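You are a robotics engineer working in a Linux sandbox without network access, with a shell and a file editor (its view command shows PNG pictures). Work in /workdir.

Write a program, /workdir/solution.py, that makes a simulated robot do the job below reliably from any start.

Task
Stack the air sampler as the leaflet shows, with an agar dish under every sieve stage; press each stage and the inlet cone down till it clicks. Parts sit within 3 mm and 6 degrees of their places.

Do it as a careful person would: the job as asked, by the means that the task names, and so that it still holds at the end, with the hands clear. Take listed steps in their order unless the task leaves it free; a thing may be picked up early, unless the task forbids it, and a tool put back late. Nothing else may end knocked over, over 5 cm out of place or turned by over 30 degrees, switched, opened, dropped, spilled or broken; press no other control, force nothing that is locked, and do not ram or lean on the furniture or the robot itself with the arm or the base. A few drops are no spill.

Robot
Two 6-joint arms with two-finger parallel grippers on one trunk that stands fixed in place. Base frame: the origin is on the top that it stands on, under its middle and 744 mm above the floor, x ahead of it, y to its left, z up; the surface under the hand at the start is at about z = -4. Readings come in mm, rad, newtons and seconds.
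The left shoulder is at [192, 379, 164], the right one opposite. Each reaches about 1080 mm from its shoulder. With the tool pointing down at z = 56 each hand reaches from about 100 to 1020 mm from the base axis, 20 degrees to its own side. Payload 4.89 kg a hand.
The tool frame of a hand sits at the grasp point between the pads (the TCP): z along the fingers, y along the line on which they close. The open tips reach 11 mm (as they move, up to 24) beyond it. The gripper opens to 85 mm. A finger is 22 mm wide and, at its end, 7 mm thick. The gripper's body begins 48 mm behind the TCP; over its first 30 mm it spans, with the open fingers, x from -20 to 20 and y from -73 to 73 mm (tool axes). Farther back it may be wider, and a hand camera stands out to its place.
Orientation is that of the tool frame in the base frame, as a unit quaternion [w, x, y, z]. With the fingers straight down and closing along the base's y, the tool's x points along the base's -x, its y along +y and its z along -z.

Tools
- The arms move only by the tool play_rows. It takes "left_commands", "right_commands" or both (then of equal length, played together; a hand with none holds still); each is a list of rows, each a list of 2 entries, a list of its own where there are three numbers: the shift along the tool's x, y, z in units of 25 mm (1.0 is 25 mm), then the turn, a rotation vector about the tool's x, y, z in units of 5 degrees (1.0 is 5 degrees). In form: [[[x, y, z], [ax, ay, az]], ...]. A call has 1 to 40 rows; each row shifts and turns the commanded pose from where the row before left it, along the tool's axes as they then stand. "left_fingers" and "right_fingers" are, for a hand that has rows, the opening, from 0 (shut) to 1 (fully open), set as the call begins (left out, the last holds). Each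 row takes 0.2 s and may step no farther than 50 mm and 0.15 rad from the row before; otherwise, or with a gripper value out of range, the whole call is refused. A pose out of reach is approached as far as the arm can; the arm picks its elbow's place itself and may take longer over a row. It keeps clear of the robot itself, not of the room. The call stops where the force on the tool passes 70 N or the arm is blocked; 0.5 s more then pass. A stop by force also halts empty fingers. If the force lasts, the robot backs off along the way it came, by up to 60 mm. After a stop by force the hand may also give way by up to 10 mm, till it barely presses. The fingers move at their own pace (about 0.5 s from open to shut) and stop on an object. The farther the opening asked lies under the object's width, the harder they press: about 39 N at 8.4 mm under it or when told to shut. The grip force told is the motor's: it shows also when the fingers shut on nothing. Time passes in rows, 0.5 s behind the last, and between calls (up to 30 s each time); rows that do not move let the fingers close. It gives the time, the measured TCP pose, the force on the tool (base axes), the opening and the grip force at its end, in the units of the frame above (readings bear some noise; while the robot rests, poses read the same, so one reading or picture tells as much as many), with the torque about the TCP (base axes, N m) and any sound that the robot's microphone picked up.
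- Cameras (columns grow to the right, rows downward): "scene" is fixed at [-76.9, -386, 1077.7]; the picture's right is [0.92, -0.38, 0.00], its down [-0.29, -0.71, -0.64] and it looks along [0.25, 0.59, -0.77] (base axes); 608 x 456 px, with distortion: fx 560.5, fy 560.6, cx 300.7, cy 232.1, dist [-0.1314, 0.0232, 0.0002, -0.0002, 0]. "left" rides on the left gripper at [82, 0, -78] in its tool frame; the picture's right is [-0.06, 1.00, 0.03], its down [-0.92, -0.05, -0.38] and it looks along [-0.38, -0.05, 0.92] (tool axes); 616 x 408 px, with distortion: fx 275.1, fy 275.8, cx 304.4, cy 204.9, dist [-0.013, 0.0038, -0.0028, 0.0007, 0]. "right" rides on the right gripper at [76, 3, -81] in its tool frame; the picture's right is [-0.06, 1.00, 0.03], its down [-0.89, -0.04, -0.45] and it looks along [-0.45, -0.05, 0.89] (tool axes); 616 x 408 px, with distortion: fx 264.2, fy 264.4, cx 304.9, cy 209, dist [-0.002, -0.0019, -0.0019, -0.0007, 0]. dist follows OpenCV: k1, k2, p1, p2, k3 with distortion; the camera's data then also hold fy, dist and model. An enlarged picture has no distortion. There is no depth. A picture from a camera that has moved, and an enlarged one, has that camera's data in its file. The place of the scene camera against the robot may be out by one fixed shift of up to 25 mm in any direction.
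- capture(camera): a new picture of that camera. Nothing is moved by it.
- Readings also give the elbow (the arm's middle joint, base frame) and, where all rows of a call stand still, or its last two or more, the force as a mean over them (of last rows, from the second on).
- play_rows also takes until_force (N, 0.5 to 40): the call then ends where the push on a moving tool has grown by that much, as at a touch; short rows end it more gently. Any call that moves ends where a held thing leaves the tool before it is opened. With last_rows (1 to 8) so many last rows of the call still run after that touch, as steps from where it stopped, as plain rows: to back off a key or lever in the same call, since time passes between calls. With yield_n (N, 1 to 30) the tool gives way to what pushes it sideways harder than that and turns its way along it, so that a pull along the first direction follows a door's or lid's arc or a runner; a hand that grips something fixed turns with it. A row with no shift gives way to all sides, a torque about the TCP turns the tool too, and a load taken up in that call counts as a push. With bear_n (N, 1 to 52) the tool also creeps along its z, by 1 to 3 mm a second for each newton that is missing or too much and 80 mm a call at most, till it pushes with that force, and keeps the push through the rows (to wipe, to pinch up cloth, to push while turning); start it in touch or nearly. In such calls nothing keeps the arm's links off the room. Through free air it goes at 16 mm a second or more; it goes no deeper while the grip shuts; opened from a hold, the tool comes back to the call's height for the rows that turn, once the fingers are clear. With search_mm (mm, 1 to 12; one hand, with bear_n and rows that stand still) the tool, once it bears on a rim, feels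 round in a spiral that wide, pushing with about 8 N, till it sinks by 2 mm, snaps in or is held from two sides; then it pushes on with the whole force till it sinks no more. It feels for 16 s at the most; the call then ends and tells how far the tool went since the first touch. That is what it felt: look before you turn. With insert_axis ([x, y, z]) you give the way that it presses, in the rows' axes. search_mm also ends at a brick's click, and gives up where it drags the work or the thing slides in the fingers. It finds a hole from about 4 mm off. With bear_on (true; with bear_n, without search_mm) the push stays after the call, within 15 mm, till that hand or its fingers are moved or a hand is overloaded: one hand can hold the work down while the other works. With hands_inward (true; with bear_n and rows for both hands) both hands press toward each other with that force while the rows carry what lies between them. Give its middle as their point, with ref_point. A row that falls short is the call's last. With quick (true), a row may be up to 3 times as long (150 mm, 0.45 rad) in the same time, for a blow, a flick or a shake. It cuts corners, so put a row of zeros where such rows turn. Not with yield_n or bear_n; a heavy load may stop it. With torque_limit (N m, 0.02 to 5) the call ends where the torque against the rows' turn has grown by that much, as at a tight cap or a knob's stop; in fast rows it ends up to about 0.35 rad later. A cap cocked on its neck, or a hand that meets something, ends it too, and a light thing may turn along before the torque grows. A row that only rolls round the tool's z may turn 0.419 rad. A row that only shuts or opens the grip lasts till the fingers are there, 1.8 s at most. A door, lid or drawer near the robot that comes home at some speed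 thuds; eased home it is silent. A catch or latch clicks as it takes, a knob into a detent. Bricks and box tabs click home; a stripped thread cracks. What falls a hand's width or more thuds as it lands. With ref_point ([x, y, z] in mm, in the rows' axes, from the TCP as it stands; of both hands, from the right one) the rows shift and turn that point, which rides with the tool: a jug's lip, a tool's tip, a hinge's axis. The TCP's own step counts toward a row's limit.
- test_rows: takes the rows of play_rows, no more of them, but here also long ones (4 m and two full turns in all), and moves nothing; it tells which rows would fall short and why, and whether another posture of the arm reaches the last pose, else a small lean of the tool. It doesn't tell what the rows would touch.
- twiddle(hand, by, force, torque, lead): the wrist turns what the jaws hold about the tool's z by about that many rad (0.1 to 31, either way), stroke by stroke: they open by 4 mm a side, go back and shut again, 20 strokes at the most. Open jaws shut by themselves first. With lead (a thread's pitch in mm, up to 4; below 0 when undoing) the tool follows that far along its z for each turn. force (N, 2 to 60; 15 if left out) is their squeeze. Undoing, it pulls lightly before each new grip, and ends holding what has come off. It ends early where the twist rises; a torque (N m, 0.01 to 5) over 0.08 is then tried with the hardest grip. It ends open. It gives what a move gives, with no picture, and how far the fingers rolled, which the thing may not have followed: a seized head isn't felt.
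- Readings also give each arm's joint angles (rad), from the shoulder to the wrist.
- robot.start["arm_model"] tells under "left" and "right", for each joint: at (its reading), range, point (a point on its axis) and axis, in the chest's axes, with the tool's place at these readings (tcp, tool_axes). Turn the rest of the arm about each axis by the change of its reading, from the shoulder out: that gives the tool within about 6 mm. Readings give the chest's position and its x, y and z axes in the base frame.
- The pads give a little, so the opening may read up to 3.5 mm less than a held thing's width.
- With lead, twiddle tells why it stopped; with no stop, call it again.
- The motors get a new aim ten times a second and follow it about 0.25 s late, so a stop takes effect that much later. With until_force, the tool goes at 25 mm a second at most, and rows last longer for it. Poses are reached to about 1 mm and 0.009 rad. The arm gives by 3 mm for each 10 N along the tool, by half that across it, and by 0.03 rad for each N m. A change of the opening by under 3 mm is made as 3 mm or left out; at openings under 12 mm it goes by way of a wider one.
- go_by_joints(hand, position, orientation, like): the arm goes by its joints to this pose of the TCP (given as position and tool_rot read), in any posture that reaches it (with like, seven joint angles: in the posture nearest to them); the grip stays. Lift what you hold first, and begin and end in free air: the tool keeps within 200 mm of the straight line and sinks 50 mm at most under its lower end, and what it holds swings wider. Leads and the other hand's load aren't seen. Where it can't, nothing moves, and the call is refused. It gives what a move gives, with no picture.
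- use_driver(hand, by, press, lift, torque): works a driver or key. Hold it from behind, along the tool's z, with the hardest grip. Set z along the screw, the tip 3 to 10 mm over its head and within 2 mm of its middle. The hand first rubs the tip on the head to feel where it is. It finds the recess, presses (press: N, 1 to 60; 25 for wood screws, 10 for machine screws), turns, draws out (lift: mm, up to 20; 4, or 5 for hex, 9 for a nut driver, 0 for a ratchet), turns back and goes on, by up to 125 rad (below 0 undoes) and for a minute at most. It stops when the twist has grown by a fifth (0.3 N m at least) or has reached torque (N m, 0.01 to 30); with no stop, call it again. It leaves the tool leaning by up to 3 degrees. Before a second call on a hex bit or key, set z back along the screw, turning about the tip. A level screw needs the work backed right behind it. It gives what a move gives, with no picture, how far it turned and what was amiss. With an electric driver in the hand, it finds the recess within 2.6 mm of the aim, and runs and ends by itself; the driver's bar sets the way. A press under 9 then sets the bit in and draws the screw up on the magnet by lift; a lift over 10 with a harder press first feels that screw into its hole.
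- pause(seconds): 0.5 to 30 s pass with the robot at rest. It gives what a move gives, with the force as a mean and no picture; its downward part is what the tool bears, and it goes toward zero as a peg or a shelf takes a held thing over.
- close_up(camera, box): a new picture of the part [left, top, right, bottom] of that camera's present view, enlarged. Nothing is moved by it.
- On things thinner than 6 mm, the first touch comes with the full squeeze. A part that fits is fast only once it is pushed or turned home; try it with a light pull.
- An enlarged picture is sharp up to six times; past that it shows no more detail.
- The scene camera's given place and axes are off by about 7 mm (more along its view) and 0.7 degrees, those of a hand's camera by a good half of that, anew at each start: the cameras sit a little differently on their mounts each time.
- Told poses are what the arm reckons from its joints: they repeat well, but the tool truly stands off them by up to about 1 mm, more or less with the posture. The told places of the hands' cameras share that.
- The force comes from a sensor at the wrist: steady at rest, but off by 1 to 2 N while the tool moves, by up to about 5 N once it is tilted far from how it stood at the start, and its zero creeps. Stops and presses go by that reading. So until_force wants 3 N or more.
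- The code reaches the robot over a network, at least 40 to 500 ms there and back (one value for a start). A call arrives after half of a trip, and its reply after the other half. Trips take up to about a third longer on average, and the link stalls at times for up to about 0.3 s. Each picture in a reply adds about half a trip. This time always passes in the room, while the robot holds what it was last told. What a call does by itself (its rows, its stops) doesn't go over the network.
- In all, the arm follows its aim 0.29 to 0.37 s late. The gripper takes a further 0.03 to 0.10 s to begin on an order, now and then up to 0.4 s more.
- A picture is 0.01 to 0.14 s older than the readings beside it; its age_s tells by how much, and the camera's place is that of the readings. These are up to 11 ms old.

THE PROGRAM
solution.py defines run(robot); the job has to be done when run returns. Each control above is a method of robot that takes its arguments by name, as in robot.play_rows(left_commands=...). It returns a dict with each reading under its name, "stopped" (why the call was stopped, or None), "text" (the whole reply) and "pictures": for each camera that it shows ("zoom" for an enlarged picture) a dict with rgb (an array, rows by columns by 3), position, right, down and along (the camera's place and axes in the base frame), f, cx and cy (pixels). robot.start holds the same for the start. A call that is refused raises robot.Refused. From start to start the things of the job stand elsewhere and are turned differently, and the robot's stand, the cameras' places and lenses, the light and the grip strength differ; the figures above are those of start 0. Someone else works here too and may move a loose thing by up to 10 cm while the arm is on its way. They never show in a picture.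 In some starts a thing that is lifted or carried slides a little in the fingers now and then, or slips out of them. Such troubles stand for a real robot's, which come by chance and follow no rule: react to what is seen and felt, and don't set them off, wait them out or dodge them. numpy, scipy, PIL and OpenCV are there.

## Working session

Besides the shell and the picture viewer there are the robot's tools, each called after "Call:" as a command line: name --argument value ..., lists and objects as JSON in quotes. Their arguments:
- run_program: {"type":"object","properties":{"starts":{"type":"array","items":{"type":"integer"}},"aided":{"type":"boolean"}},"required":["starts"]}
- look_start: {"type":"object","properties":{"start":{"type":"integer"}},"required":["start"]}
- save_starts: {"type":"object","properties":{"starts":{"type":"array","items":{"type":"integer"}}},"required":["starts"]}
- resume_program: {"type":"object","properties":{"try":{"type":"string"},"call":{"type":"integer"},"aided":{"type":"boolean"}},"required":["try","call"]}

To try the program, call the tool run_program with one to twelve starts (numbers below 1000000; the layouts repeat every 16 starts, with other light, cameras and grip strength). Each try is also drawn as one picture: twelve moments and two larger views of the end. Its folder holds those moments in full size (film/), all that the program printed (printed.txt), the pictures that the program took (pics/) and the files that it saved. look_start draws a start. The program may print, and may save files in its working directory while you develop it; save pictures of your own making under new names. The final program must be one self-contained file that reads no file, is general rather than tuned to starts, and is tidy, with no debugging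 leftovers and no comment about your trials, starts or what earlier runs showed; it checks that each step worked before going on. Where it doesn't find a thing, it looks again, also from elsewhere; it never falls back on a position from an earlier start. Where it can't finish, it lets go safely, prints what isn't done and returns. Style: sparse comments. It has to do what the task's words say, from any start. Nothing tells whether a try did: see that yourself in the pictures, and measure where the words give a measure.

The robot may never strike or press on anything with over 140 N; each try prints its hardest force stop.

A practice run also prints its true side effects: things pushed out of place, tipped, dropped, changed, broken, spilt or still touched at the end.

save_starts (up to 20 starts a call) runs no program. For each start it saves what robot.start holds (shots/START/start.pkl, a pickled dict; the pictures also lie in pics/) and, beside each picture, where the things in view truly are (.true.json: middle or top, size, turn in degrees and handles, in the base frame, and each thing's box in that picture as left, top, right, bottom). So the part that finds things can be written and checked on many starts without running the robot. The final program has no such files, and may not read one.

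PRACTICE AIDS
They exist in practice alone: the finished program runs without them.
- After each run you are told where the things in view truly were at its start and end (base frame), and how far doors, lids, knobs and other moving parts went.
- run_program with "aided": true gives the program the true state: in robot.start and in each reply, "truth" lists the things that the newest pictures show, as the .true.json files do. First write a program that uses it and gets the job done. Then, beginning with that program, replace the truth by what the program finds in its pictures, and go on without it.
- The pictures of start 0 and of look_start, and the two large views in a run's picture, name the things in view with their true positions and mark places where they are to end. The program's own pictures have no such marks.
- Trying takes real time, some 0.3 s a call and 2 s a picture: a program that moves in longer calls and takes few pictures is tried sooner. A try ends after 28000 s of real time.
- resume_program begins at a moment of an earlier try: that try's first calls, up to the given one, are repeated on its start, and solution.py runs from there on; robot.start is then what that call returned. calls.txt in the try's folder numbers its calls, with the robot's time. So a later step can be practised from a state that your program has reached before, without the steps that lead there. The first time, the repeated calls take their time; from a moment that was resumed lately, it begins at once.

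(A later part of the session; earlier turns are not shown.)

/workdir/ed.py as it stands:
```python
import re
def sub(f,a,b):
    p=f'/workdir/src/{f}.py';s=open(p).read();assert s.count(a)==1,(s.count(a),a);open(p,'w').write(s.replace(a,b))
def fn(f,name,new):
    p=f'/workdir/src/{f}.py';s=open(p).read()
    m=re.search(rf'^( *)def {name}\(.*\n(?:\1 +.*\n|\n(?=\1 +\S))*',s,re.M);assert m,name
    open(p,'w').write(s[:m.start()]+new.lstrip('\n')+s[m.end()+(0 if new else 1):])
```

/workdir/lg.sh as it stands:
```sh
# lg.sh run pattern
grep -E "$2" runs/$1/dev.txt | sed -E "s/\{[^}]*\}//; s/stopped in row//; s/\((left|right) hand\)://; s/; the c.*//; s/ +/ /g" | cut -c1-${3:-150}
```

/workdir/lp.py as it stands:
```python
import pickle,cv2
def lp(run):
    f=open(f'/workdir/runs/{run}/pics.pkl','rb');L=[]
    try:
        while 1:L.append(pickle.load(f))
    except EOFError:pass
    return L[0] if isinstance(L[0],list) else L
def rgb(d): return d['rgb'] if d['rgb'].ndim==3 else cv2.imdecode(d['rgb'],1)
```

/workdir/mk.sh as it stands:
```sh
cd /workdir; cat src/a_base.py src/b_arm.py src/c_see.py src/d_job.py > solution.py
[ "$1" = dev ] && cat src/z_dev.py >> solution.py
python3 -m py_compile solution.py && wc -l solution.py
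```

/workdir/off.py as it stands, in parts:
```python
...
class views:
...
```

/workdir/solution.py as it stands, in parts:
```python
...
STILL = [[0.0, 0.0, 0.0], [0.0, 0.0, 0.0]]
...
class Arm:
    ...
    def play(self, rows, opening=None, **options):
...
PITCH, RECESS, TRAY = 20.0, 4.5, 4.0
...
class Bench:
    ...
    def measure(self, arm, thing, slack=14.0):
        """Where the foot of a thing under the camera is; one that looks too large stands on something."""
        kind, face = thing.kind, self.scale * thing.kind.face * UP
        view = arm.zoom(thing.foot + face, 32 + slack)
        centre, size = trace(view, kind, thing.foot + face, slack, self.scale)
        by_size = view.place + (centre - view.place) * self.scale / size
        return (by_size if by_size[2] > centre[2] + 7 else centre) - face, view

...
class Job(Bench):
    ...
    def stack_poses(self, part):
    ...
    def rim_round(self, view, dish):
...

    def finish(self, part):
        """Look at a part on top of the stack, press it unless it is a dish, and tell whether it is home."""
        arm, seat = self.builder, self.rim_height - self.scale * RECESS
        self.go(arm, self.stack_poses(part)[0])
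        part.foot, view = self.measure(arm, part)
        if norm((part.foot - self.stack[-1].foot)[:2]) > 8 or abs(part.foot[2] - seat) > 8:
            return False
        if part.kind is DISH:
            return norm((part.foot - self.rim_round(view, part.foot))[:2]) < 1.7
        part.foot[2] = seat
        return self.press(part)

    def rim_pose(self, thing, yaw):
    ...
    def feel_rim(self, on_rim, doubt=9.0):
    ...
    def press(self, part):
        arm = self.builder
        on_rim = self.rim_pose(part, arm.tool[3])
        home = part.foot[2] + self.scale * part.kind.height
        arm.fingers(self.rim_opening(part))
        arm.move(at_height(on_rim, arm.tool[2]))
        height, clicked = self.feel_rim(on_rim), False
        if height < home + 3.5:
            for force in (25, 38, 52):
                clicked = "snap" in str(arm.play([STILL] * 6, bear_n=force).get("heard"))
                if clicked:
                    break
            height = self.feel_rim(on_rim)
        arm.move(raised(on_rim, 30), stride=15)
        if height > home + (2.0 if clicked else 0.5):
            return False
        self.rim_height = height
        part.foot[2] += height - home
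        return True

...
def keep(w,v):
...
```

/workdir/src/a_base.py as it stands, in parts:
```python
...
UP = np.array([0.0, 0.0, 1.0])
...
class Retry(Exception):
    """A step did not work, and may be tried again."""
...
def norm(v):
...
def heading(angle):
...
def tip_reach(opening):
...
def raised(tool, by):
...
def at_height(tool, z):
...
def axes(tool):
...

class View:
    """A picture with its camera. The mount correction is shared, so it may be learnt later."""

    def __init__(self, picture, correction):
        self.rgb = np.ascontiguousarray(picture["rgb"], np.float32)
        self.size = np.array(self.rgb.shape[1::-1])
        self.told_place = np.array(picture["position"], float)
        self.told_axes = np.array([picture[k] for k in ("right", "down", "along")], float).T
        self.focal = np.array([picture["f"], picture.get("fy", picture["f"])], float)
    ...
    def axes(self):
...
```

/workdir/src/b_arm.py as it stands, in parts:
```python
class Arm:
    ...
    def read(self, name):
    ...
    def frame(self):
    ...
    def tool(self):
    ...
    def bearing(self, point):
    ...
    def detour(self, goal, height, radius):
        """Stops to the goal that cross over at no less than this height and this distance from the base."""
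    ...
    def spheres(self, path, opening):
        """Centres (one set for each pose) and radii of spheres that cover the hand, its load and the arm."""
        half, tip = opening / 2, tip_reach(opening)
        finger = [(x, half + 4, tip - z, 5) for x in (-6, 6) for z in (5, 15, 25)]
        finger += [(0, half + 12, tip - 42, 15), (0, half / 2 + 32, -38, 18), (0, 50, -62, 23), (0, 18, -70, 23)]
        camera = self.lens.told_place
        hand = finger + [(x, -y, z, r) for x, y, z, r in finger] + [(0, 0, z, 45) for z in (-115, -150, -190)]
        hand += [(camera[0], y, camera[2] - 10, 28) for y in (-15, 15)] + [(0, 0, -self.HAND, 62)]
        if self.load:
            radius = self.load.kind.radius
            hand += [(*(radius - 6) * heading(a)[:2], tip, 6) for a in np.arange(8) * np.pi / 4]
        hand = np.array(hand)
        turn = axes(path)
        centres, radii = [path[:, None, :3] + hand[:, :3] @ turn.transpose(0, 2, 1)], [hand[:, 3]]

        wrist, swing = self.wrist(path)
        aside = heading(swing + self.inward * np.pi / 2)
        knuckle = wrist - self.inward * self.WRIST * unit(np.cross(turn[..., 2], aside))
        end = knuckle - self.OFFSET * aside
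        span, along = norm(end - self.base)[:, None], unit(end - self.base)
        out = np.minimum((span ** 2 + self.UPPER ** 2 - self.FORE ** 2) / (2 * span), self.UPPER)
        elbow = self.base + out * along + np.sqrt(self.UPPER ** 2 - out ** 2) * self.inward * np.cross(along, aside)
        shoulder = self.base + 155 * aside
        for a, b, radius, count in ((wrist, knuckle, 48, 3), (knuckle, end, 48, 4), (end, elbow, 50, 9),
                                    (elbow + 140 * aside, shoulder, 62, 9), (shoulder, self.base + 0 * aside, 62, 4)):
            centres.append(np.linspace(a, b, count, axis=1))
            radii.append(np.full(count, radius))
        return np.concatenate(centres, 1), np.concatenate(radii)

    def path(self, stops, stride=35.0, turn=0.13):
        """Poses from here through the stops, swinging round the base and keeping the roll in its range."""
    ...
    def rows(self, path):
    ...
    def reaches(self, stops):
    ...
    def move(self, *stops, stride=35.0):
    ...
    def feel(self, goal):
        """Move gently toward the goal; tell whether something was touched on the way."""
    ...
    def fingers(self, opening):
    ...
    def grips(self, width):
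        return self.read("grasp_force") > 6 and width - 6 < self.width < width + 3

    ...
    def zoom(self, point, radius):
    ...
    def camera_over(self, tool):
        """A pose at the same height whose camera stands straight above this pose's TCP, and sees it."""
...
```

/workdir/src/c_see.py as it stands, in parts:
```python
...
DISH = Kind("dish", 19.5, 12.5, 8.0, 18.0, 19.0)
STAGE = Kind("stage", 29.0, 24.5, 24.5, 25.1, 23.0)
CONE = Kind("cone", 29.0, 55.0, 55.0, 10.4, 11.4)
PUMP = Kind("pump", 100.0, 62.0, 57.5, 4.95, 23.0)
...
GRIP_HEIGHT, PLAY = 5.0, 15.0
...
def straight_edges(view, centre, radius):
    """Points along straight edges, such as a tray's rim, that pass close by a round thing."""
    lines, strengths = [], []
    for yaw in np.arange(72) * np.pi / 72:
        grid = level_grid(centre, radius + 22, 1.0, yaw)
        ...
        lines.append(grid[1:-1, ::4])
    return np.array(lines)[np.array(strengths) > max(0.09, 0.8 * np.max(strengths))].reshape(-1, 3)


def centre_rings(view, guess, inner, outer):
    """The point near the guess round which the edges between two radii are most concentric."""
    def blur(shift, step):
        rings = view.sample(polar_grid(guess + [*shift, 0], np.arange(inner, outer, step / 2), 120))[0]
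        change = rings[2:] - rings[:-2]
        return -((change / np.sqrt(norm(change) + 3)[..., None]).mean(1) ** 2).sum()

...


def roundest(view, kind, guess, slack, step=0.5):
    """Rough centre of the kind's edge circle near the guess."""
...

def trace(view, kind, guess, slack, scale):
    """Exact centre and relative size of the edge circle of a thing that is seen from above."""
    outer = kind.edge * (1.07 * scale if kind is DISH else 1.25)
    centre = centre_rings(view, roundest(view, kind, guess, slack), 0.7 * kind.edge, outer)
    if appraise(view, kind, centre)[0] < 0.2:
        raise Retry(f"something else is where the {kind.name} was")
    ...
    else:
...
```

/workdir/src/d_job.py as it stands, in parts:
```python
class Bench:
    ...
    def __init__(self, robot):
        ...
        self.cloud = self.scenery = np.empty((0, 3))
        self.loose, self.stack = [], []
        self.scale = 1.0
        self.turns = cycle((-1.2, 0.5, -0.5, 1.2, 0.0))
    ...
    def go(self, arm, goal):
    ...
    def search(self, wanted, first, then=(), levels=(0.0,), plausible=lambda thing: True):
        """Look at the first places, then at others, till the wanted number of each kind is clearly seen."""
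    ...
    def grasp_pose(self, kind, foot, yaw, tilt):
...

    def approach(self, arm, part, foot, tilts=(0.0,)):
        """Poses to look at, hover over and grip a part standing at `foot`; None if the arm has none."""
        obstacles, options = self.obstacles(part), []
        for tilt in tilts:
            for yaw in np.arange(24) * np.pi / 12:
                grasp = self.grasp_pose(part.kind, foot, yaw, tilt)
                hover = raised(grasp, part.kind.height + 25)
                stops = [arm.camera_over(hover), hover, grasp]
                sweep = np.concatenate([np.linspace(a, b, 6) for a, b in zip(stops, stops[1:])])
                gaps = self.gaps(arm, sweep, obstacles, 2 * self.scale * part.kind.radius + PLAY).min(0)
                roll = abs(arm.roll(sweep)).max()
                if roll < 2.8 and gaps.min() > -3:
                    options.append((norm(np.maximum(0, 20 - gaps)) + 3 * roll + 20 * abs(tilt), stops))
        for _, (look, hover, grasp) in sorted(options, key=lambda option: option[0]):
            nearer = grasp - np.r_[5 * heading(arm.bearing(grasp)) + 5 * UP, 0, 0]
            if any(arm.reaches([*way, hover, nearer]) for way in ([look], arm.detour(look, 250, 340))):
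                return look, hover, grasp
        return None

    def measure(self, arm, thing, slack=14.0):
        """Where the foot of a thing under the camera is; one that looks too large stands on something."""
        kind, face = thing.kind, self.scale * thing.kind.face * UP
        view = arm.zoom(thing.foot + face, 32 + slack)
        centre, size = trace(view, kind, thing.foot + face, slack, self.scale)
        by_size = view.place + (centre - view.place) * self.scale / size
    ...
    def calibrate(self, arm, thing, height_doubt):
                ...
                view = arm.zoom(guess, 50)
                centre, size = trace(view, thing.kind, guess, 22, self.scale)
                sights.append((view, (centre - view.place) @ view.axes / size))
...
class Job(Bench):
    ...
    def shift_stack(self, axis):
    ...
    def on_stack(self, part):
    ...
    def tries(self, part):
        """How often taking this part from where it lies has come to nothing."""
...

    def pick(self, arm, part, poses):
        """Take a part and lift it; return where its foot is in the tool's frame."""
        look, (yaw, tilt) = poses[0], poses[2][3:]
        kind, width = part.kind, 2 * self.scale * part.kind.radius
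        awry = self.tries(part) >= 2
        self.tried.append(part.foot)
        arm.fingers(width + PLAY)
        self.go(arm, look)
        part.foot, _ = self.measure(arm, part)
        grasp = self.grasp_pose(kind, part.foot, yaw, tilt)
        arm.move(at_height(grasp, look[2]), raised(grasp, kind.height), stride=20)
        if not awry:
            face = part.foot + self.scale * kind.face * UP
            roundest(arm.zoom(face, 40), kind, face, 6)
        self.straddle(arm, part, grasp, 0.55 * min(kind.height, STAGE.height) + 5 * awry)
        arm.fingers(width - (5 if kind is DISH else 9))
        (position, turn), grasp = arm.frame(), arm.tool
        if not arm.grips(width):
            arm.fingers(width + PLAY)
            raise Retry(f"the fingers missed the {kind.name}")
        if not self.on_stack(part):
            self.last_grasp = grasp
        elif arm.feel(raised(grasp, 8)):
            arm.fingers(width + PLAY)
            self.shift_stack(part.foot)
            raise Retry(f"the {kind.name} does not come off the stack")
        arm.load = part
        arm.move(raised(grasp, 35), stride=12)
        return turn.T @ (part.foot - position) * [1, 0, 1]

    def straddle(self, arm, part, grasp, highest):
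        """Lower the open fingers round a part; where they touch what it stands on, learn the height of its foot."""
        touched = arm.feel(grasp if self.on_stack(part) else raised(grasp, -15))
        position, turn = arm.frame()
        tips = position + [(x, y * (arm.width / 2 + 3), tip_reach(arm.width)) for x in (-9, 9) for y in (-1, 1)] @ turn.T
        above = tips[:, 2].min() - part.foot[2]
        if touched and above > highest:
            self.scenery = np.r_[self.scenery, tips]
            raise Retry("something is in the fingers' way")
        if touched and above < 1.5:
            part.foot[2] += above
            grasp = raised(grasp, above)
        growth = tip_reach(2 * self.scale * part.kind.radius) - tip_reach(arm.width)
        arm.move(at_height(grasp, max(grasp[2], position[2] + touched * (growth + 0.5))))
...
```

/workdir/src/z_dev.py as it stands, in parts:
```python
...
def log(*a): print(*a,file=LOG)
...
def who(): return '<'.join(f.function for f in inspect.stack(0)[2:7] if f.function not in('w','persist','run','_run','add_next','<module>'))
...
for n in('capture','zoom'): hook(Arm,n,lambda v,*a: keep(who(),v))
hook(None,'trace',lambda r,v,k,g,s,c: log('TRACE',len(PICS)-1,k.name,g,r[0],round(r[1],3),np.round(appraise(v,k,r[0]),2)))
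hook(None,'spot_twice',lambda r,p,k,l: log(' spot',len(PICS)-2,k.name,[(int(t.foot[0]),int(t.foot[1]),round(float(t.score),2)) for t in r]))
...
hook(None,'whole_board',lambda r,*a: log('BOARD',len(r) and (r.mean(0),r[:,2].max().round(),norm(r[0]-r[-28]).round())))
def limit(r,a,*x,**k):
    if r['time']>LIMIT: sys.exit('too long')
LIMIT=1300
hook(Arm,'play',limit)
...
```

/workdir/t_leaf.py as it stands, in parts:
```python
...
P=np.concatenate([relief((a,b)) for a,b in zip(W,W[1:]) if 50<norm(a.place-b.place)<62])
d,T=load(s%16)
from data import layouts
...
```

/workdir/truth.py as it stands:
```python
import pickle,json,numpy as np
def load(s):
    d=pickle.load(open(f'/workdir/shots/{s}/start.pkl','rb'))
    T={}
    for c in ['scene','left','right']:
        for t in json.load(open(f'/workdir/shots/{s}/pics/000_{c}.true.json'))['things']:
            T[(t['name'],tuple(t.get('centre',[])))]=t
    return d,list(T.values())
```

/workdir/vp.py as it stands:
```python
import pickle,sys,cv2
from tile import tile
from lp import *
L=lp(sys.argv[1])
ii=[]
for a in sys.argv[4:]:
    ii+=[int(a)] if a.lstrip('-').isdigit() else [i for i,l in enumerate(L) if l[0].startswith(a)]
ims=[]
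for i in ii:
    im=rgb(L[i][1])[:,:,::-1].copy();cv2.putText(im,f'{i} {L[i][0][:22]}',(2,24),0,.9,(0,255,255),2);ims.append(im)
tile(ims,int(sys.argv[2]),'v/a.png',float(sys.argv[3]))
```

View /workdir/v/a.png

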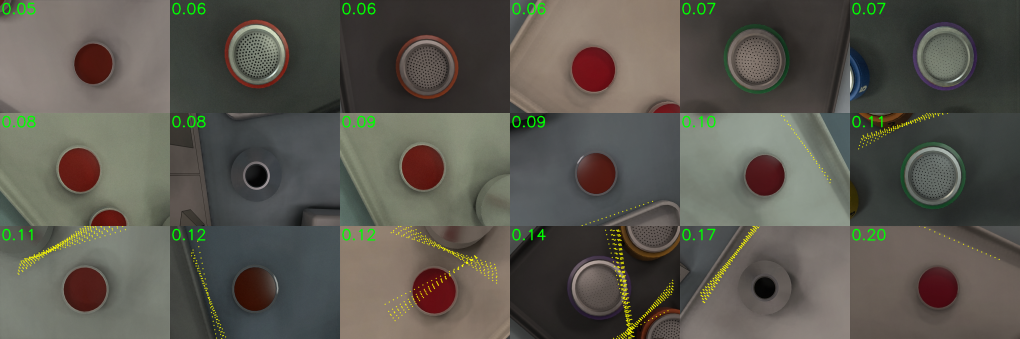

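```bash
cd /workdir && python3 - <<'E'
from ed import *
sub('c_see','max(0.09, 0.8 * np.max(strengths))','max(0.16, 0.9 * np.max(strengths))')
sub('d_job','''        self.loose, self.stack = [], []
        self.scale''','''        self.snags = np.empty((0, 3))
        self.loose, self.stack = [], []
        self.scale''')
fn('d_job','approach','''
    def approach(self, arm, part, foot, tilts=(0.0,)):
        """Poses to look at, hover over and grip a part standing at `foot`; None if the arm has none."""
        obstacles, options = self.obstacles(part), []
        opening = 2 * self.scale * part.kind.radius + PLAY
        snags = cKDTree(self.snags[norm(self.snags - foot) < 80, :2])
        for tilt, yaw in product(tilts, np.arange(24) * np.pi / 12):
            grasp = self.grasp_pose(part.kind, foot, yaw, tilt)
            hover = raised(grasp, part.kind.height + 25)
            stops = [arm.camera_over(hover), hover, grasp]
            sweep = np.concatenate([np.linspace(a, b, 6) for a, b in zip(stops, stops[1:])])
            gaps = self.gaps(arm, sweep, obstacles, opening).min(0)
            roll = abs(arm.roll(sweep)).max()
            if roll < 2.8 and gaps.min() > -3:
                tight = np.r_[20 - gaps, 14 - snags.query(fingertips(grasp, opening)[:, :2])[0]]
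                options.append((norm(np.maximum(0, tight)) + 3 * roll + 20 * abs(tilt), stops))
        for _, (look, hover, grasp) in sorted(options, key=lambda option: option[0]):
            nearer = grasp - np.r_[5 * heading(arm.bearing(grasp)) + 5 * UP, 0, 0]
            if any(arm.reaches([*way, hover, nearer]) for way in ([look], arm.detour(look, 250, 340))):
                return look, hover, grasp
        return None
''')
sub('a_base','''class View:''','''def fingertips(tool, opening):
    corners = [(x, side * (opening / 2 + 3), tip_reach(opening)) for x in (-9, 9) for side in (-1, 1)]
    return tool[:3] + corners @ axes(tool).T


class View:''')
fn('d_job','pick','''
    def pick(self, arm, part, poses):
        """Take a part and lift it; return where its foot is in the tool's frame."""
        kind, width = part.kind, 2 * self.scale * part.kind.radius
        awry = self.tries(part) >= 2
        self.tried.append(part.foot)
        arm.fingers(width + PLAY)
        grasp = self.take_aim(arm, part, poses)
        self.snags = np.r_[self.snags, fingertips(grasp, arm.width)]
        if not awry:
            face = part.foot + self.scale * kind.face * UP
            roundest(arm.zoom(face, 40), kind, face, 6)
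        self.straddle(arm, part, grasp, 0.55 * min(kind.height, STAGE.height) + 5 * awry)
        arm.fingers(width - (5 if kind is DISH else 9))
        (position, turn), grasp = arm.frame(), arm.tool
        if not arm.grips(width):
            arm.fingers(width + PLAY)
            raise Retry(f"the fingers missed the {kind.name}")
        if not self.on_stack(part):
            self.last_grasp = grasp
        elif arm.feel(raised(grasp, 8)):
            arm.fingers(width + PLAY)
            self.shift_stack(part.foot)
            raise Retry(f"the {kind.name} does not come off the stack")
        arm.load = part
        arm.move(raised(grasp, 35), stride=12)
        self.snags = self.snags[norm(self.snags - part.foot) > 80]
        return turn.T @ (part.foot - position) * [1, 0, 1]

    def take_aim(self, arm, part, poses):
        """See just where a part is and what lies round it, and come down over it; return the pose to grip it."""
        self.go(arm, poses[0])
        part.foot, view = self.measure(arm, part)
        edges = straight_edges(view, part.foot + 10 * UP, self.scale * part.kind.radius)
        if len(edges):
            self.snags = np.r_[self.snags, edges]
            poses = self.approach(arm, part, part.foot, [poses[2][4]]) or poses
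        grasp = self.grasp_pose(part.kind, part.foot, *poses[2][3:])
        self.go(arm, at_height(grasp, arm.tool[2]))
        arm.move(raised(grasp, part.kind.height), stride=15)
        return grasp
''')
fn('d_job','straddle','''
    def straddle(self, arm, part, grasp, highest):
        """Lower the open fingers round a part; where they touch what it stands on, learn the height of its foot."""
        touched = arm.feel(grasp if self.on_stack(part) else raised(grasp, -15))
        above = fingertips(arm.tool, arm.width)[:, 2].min() - part.foot[2]
        if touched and above > highest:
            raise Retry("something is in the fingers' way")
        if touched and above < 1.5:
            part.foot[2] += above
            grasp = raised(grasp, above)
        growth = tip_reach(2 * self.scale * part.kind.radius) - tip_reach(arm.width)
        arm.move(at_height(grasp, max(grasp[2], arm.tool[2] + touched * (growth + 0.5))))
''')
sub('d_job','view = arm.zoom(thing.foot + face, 32 + slack)','view = arm.zoom(thing.foot + face, 38 + slack)')
sub('b_arm','self.width < width + 3','self.width < width + 1.8')
sub('z_dev','def limit(','''def reaches(a,stops):
    try: r=a.robot.test_rows(**{f"{a.side}_commands": a.rows(a.path(stops, 120, 0.45))})
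    except a.robot.Refused as e: log('  NOREACH',a.side[0],who(),'refused',str(e)[:100]);return False
    if any('short' in k for k in r): log('  NOREACH',a.side[0],who(),len(stops),stops[-1],r['text'].replace('\\n',' ')[:260]);return False
    return True
Arm.reaches=reaches
def limit(''')
sub('z_dev','LIMIT=1300','LIMIT=2000')
E
sh lg.sh 018_start105 . 130 | grep -B5 -m1 "no clear"; sh lg.sh 018_start110 . 130 | grep -B9 -m1 "let_go"; sed -i 's/^d,T=load(s%16)/d,T=load(s%16)/' t_leaf.py; python3 t_leaf.py 018_start108; sh lg.sh 018_start108 BOARD; awk '/^ +[0-9]+ [lr]/{k=$3; sub(/^(move|feel|fingers)</,"",k); T[k]+=$1-t; t=$1} END{for(k in T) print T[k],k}' runs/018_start14/dev.txt | sort -nr | head -12
```

```text
TRACE 61 dish [354.08 -18.43 116.3 ] [354.44 -17.79 116.3 ] 1.022 [1. 0.]
MEAS dish [354.44 -17.79 108.31]
ROUND [354.02 -18.36 112.81] [0.41 0.57]
APPR right yellow [203.82 200.02 19.37 0.79 0. ]
 546 r fingers<pick 2 [402.3 34.4 177.6 0.79 0.09] F [-1. 0.5 1.2] w 73.2 0.1 
!! pick there is no clear way
 644 l move<settle<lower 2 [376.5 87.5 166.2 -0.52 0. ] F [-0.5 0.1 -0.3] w 36.0 33.5 
 647 l feel<lower<put_on 9 [376.6 87.3 153.5 -0.52 0. ] F [-0.4 0.3 0.5] w 36.0 33.7 9 touch
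 648 l fingers<put_on 2 [376.6 87.3 153.4 -0.52 0. ] F [-0.1 0.1 -0.3] w 50.9 0.0 
 650 l move<put_on 3 [376.6 87.4 178.3 -0.52 -0. ] F [-0.5 0.1 -0.5] w 50.9 0.1 
APPR left dish [377.1 87.36 158.04 5.76 0. ]
 651 l move<go<finish 2 [432.9 53.7 194.9 -0.52 0.12] F [-1.2 0.2 -0.8] w 50.9 0.1 
TRACE 77 dish [377.1 87.36 133.35] [374.51 88.29 133.35] 0.881 [1. 0.]
MEAS dish [374.51 88.29 126. ]
ROUND [377.01 87.06 130.13] [-2.49 1.23]
 653 l move<let_go 4 [432.6 54.1 240. -0.52 0.12] F [-0.4 -0.2 -0.8] w 50.9 0.0 
[  0.56 -79.32]
3 33 55 16 636 feel<straddle [ 355.3  -488.4     9.2    -0.79   -0.  ]
7 33 55 23 637 move<straddle [ 354.7  -487.8    17.4    -0.79    0.  ]
7 33 55 23 638 fingers<pick [ 354.6  -487.8    17.4    -0.79    0.  ]
21 33 55 21 402 feel<set_down<bring_within_reach [ 367.2 -450.6   21.2    2.1    0.3]
21 33 55 21 404 fingers<set_down<bring_within_reach [ 367.2 -450.6   21.2    2.1    0.3]
26 33 55 31 414 feel<straddle [ 369.9 -454.8   13.6    2.1   -0. ]
BOARD (array([ 285.54, -625.86, 138.02]), 251.0, 416.0)
BOARD (array([ 284.38, -629.74, 142.74]), 260.0, 409.0)
298 pick
134 try_go<overlook
125 straddle
110 go<pick
86 put_on
73 try_go<calibrate
66 press<finish
65 go<find_seat
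58 try_go<make_room
43 set_down<bring_within_reach
38 feel_rim
36 lower<put_on
```

```bash
cd /workdir && python3 - <<'E'
import cv2,glob,numpy as np
fs=sorted(glob.glob('/workdir/runs/018_start108/film/*.png'));I=[cv2.imread(f,0).astype(np.float32)[150:200,200:240] for f in fs]
print([(f.split('_')[-1],np.round(cv2.phaseCorrelate(I[0],i)[0],1).tolist()) for f,i in zip(fs,I)][5:])
E
python3 vp.py 018_start110 2 0.7 77 74; sh lg.sh 018_start110 "TRACE (77|8.) "|head -3
```

```text
[('161s.png', [0.1, -0.1]), ('229s.png', [-0.1, 0.2]), ('284s.png', [0.2, 0.0]), ('392s.png', [5.0, 38.8]), ('485s.png', [-17.9, -16.2]), ('636s.png', [7.0, 12.3]), ('671s.png', [-1.2, -2.5])]
TRACE 77 dish [377.1 87.36 133.35] [374.51 88.29 133.35] 0.881 [1. 0.]
TRACE 82 dish [375.28 86.62 137.49] [376.26 87.6 137.49] 0.93 [1. 0.]
TRACE 83 stage [307.34 342.93 24.07] [312.7 343.6 24.07] 0.927 [ 1. 14.93]
```

View /workdir/v/a.png

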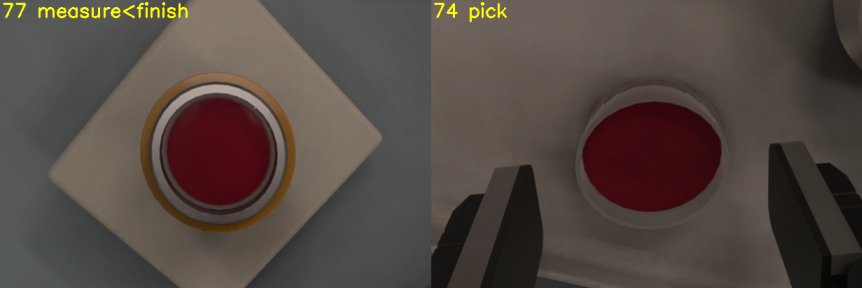

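```bash
cd /workdir && python3 - <<'E'
from ed import *
sub('c_see','def centre_rings(view, guess, inner, outer):','def centre_rings(view, guess, inner, outer, channels=np.eye(3)):')
sub('c_see','change = rings[2:] - rings[:-2]','change = (rings[2:] - rings[:-2]) @ channels')
sub('c_see','''    outer = kind.edge * (1.07 * scale if kind is DISH else 1.25)
    centre = centre_rings(view, roundest(view, kind, guess, slack), 0.7 * kind.edge, outer)
''','''    channels = [[1.0], [-1.0], [0.0]] if kind is DISH else np.eye(3)
    centre = centre_rings(view, roundest(view, kind, guess, slack), 0.7 * kind.edge, 1.15 * kind.edge, channels)
''')
sub('c_see','def trace(view, kind, guess, slack, scale):','def trace(view, kind, guess, slack):')
sub('d_job','slack, self.scale)','slack)');sub('d_job','22, self.scale)','22)');sub('z_dev','r,v,k,g,s,c:','r,v,k,g,s:')
sub('b_arm','(knuckle, end, 48, 4)','(knuckle, end - 30 * aside, 50, 5)')
E
cat > t_dish.py <<'E'
from off import *
import sys
rng=np.random.default_rng(1);K={k.name:k for k in(DISH,STAGE,CONE,PUMP)};A=[]
for run in sys.argv[1:]:
    run=run.split('/')[-1];V=views(run);txt=open(f'runs/{run}/dev.txt').read();s=float(re.search(r'CAL \w+ (\S+)',txt)[1]);o=[]
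    for m in re.finditer(r'TRACE (\d+) dish \[(.*?)\].*\nMEAS.*\nROUND \[(.*?)\]',txt):
        g,r=(np.array(m[i].split(),float) for i in(2,3));c,z=trace(V[int(m[1])],DISH,g+rng.uniform(-4,4,3)*[1,1,0],14);o.append((norm((c-r)[:2]),z/s))
        if o[-1][0]>1.15 or abs(z/s-1)>.045:print(run,m[1],np.round(o[-1],2))
    A+=o
    for m in re.finditer(r'TRACE (\d+) (stage|cone|pump) \[(.*?)\] \[(.*?)\] (\S+)',txt):
        if rng.random()<.7:continue
        g,r=(np.array(m[i].split(),float) for i in(3,4));c,z=trace(V[int(m[1])],K[m[2]],r,14)
        if norm(c-r)>.2 and not V[int(m[1])].who.startswith('cal'):print(run,m[1],m[2],c-r)
print(len(A),np.percentile(A,[0,50,95,100],0).T)
E
python3 t_dish.py runs/01[678]*
```

```text
017_start4 72 [0.21 1.05]
017_start4 83 [0.06 1.05]
017_start8 60 [0.24 1.05]
017_start8 70 [0.18 1.05]
017_start8 80 [0.09 1.05]
265 [[0.02 0.4  0.81 1.11]
 [0.98 1.01 1.04 1.05]]
```

```bash
cd /workdir && python3 - <<'E'
from ed import *
fn('d_job','finish','''
    def finish(self, part):
        """Look at a part on top of the stack, press it unless it is a dish, and tell whether it is home."""
        self.go(self.builder, self.stack_poses(part)[0])
        part.foot, view = self.measure(self.builder, part)
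        if norm((part.foot - self.stack[-1].foot)[:2]) > 3:
            return False
        part.foot[2] = self.rim_height - self.scale * RECESS
        if part.kind is DISH:
            return norm((part.foot - self.rim_round(view, part.foot))[:2]) < 1.7
        return self.press(part)
''')
sub('d_job','height, clicked = self.feel_rim(on_rim), False','height, clicked = self.feel_rim(on_rim, 14), False')
sub('d_job','centre[2] + 7 else','centre[2] + 8 else')
E
cat > src/z_drop.py <<'E'
RNG=None;DROPS=[0];_move=Arm.move;TOLD=set()
def move(a,*stops,stride=35.0):
    global RNG
    RNG=RNG or np.random.default_rng(int(abs(a.lens.told_place[0])*1000))
    w=[f.function for f in inspect.stack(0)[1:4]]
    if a.load and ('find_seat' in w and RNG.random()<.33 or w[0]=='put_on' and stride==20 and RNG.random()<.1):
        rows=a.rows(a.path(stops,stride));k=int(RNG.integers(1,len(rows)+1))
        a.play(rows[:k]);wd=a.width;a.play(rows[k:k+2] or [STILL]*2,wd+5);DROPS[0]+=1
        log('DROP',a.load.name,k,len(rows),a.tool);raise Retry('test drop')
    _move(a,*stops,stride=stride)
Arm.move=move
def capture(a):
    r=a.robot.capture(camera=a.side)
    T=r.get('truth',[]);T=T.get('things',[]) if isinstance(T,dict) else T
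    for t in T:
        if any(k in t['name'] for k in('dish','stage','cone')) and t.get('tilt',0)>2:
            k=(t['name'],tuple(t['centre']),t['tilt'])
            if k not in TOLD: TOLD.add(k);log('TRUE',*k)
    v=View(r["pictures"][a.side],a.correction);keep('wide'+who(),v);return v
Arm.capture=capture
print=lambda *a:log('PRINT',*a)
E
cat >> mk.sh <<'E'
[ "$2" = drop ] && cat src/z_drop.py >> solution.py; true
E
sh mk.sh dev drop; tail -3 solution.py; rm -rf runs/01[67]*/pics
```

```text
1106 solution.py
    v=View(r["pictures"][a.side],a.correction);keep('wide'+who(),v);return v
Arm.capture=capture
print=lambda *a:log('PRINT',*a)
```

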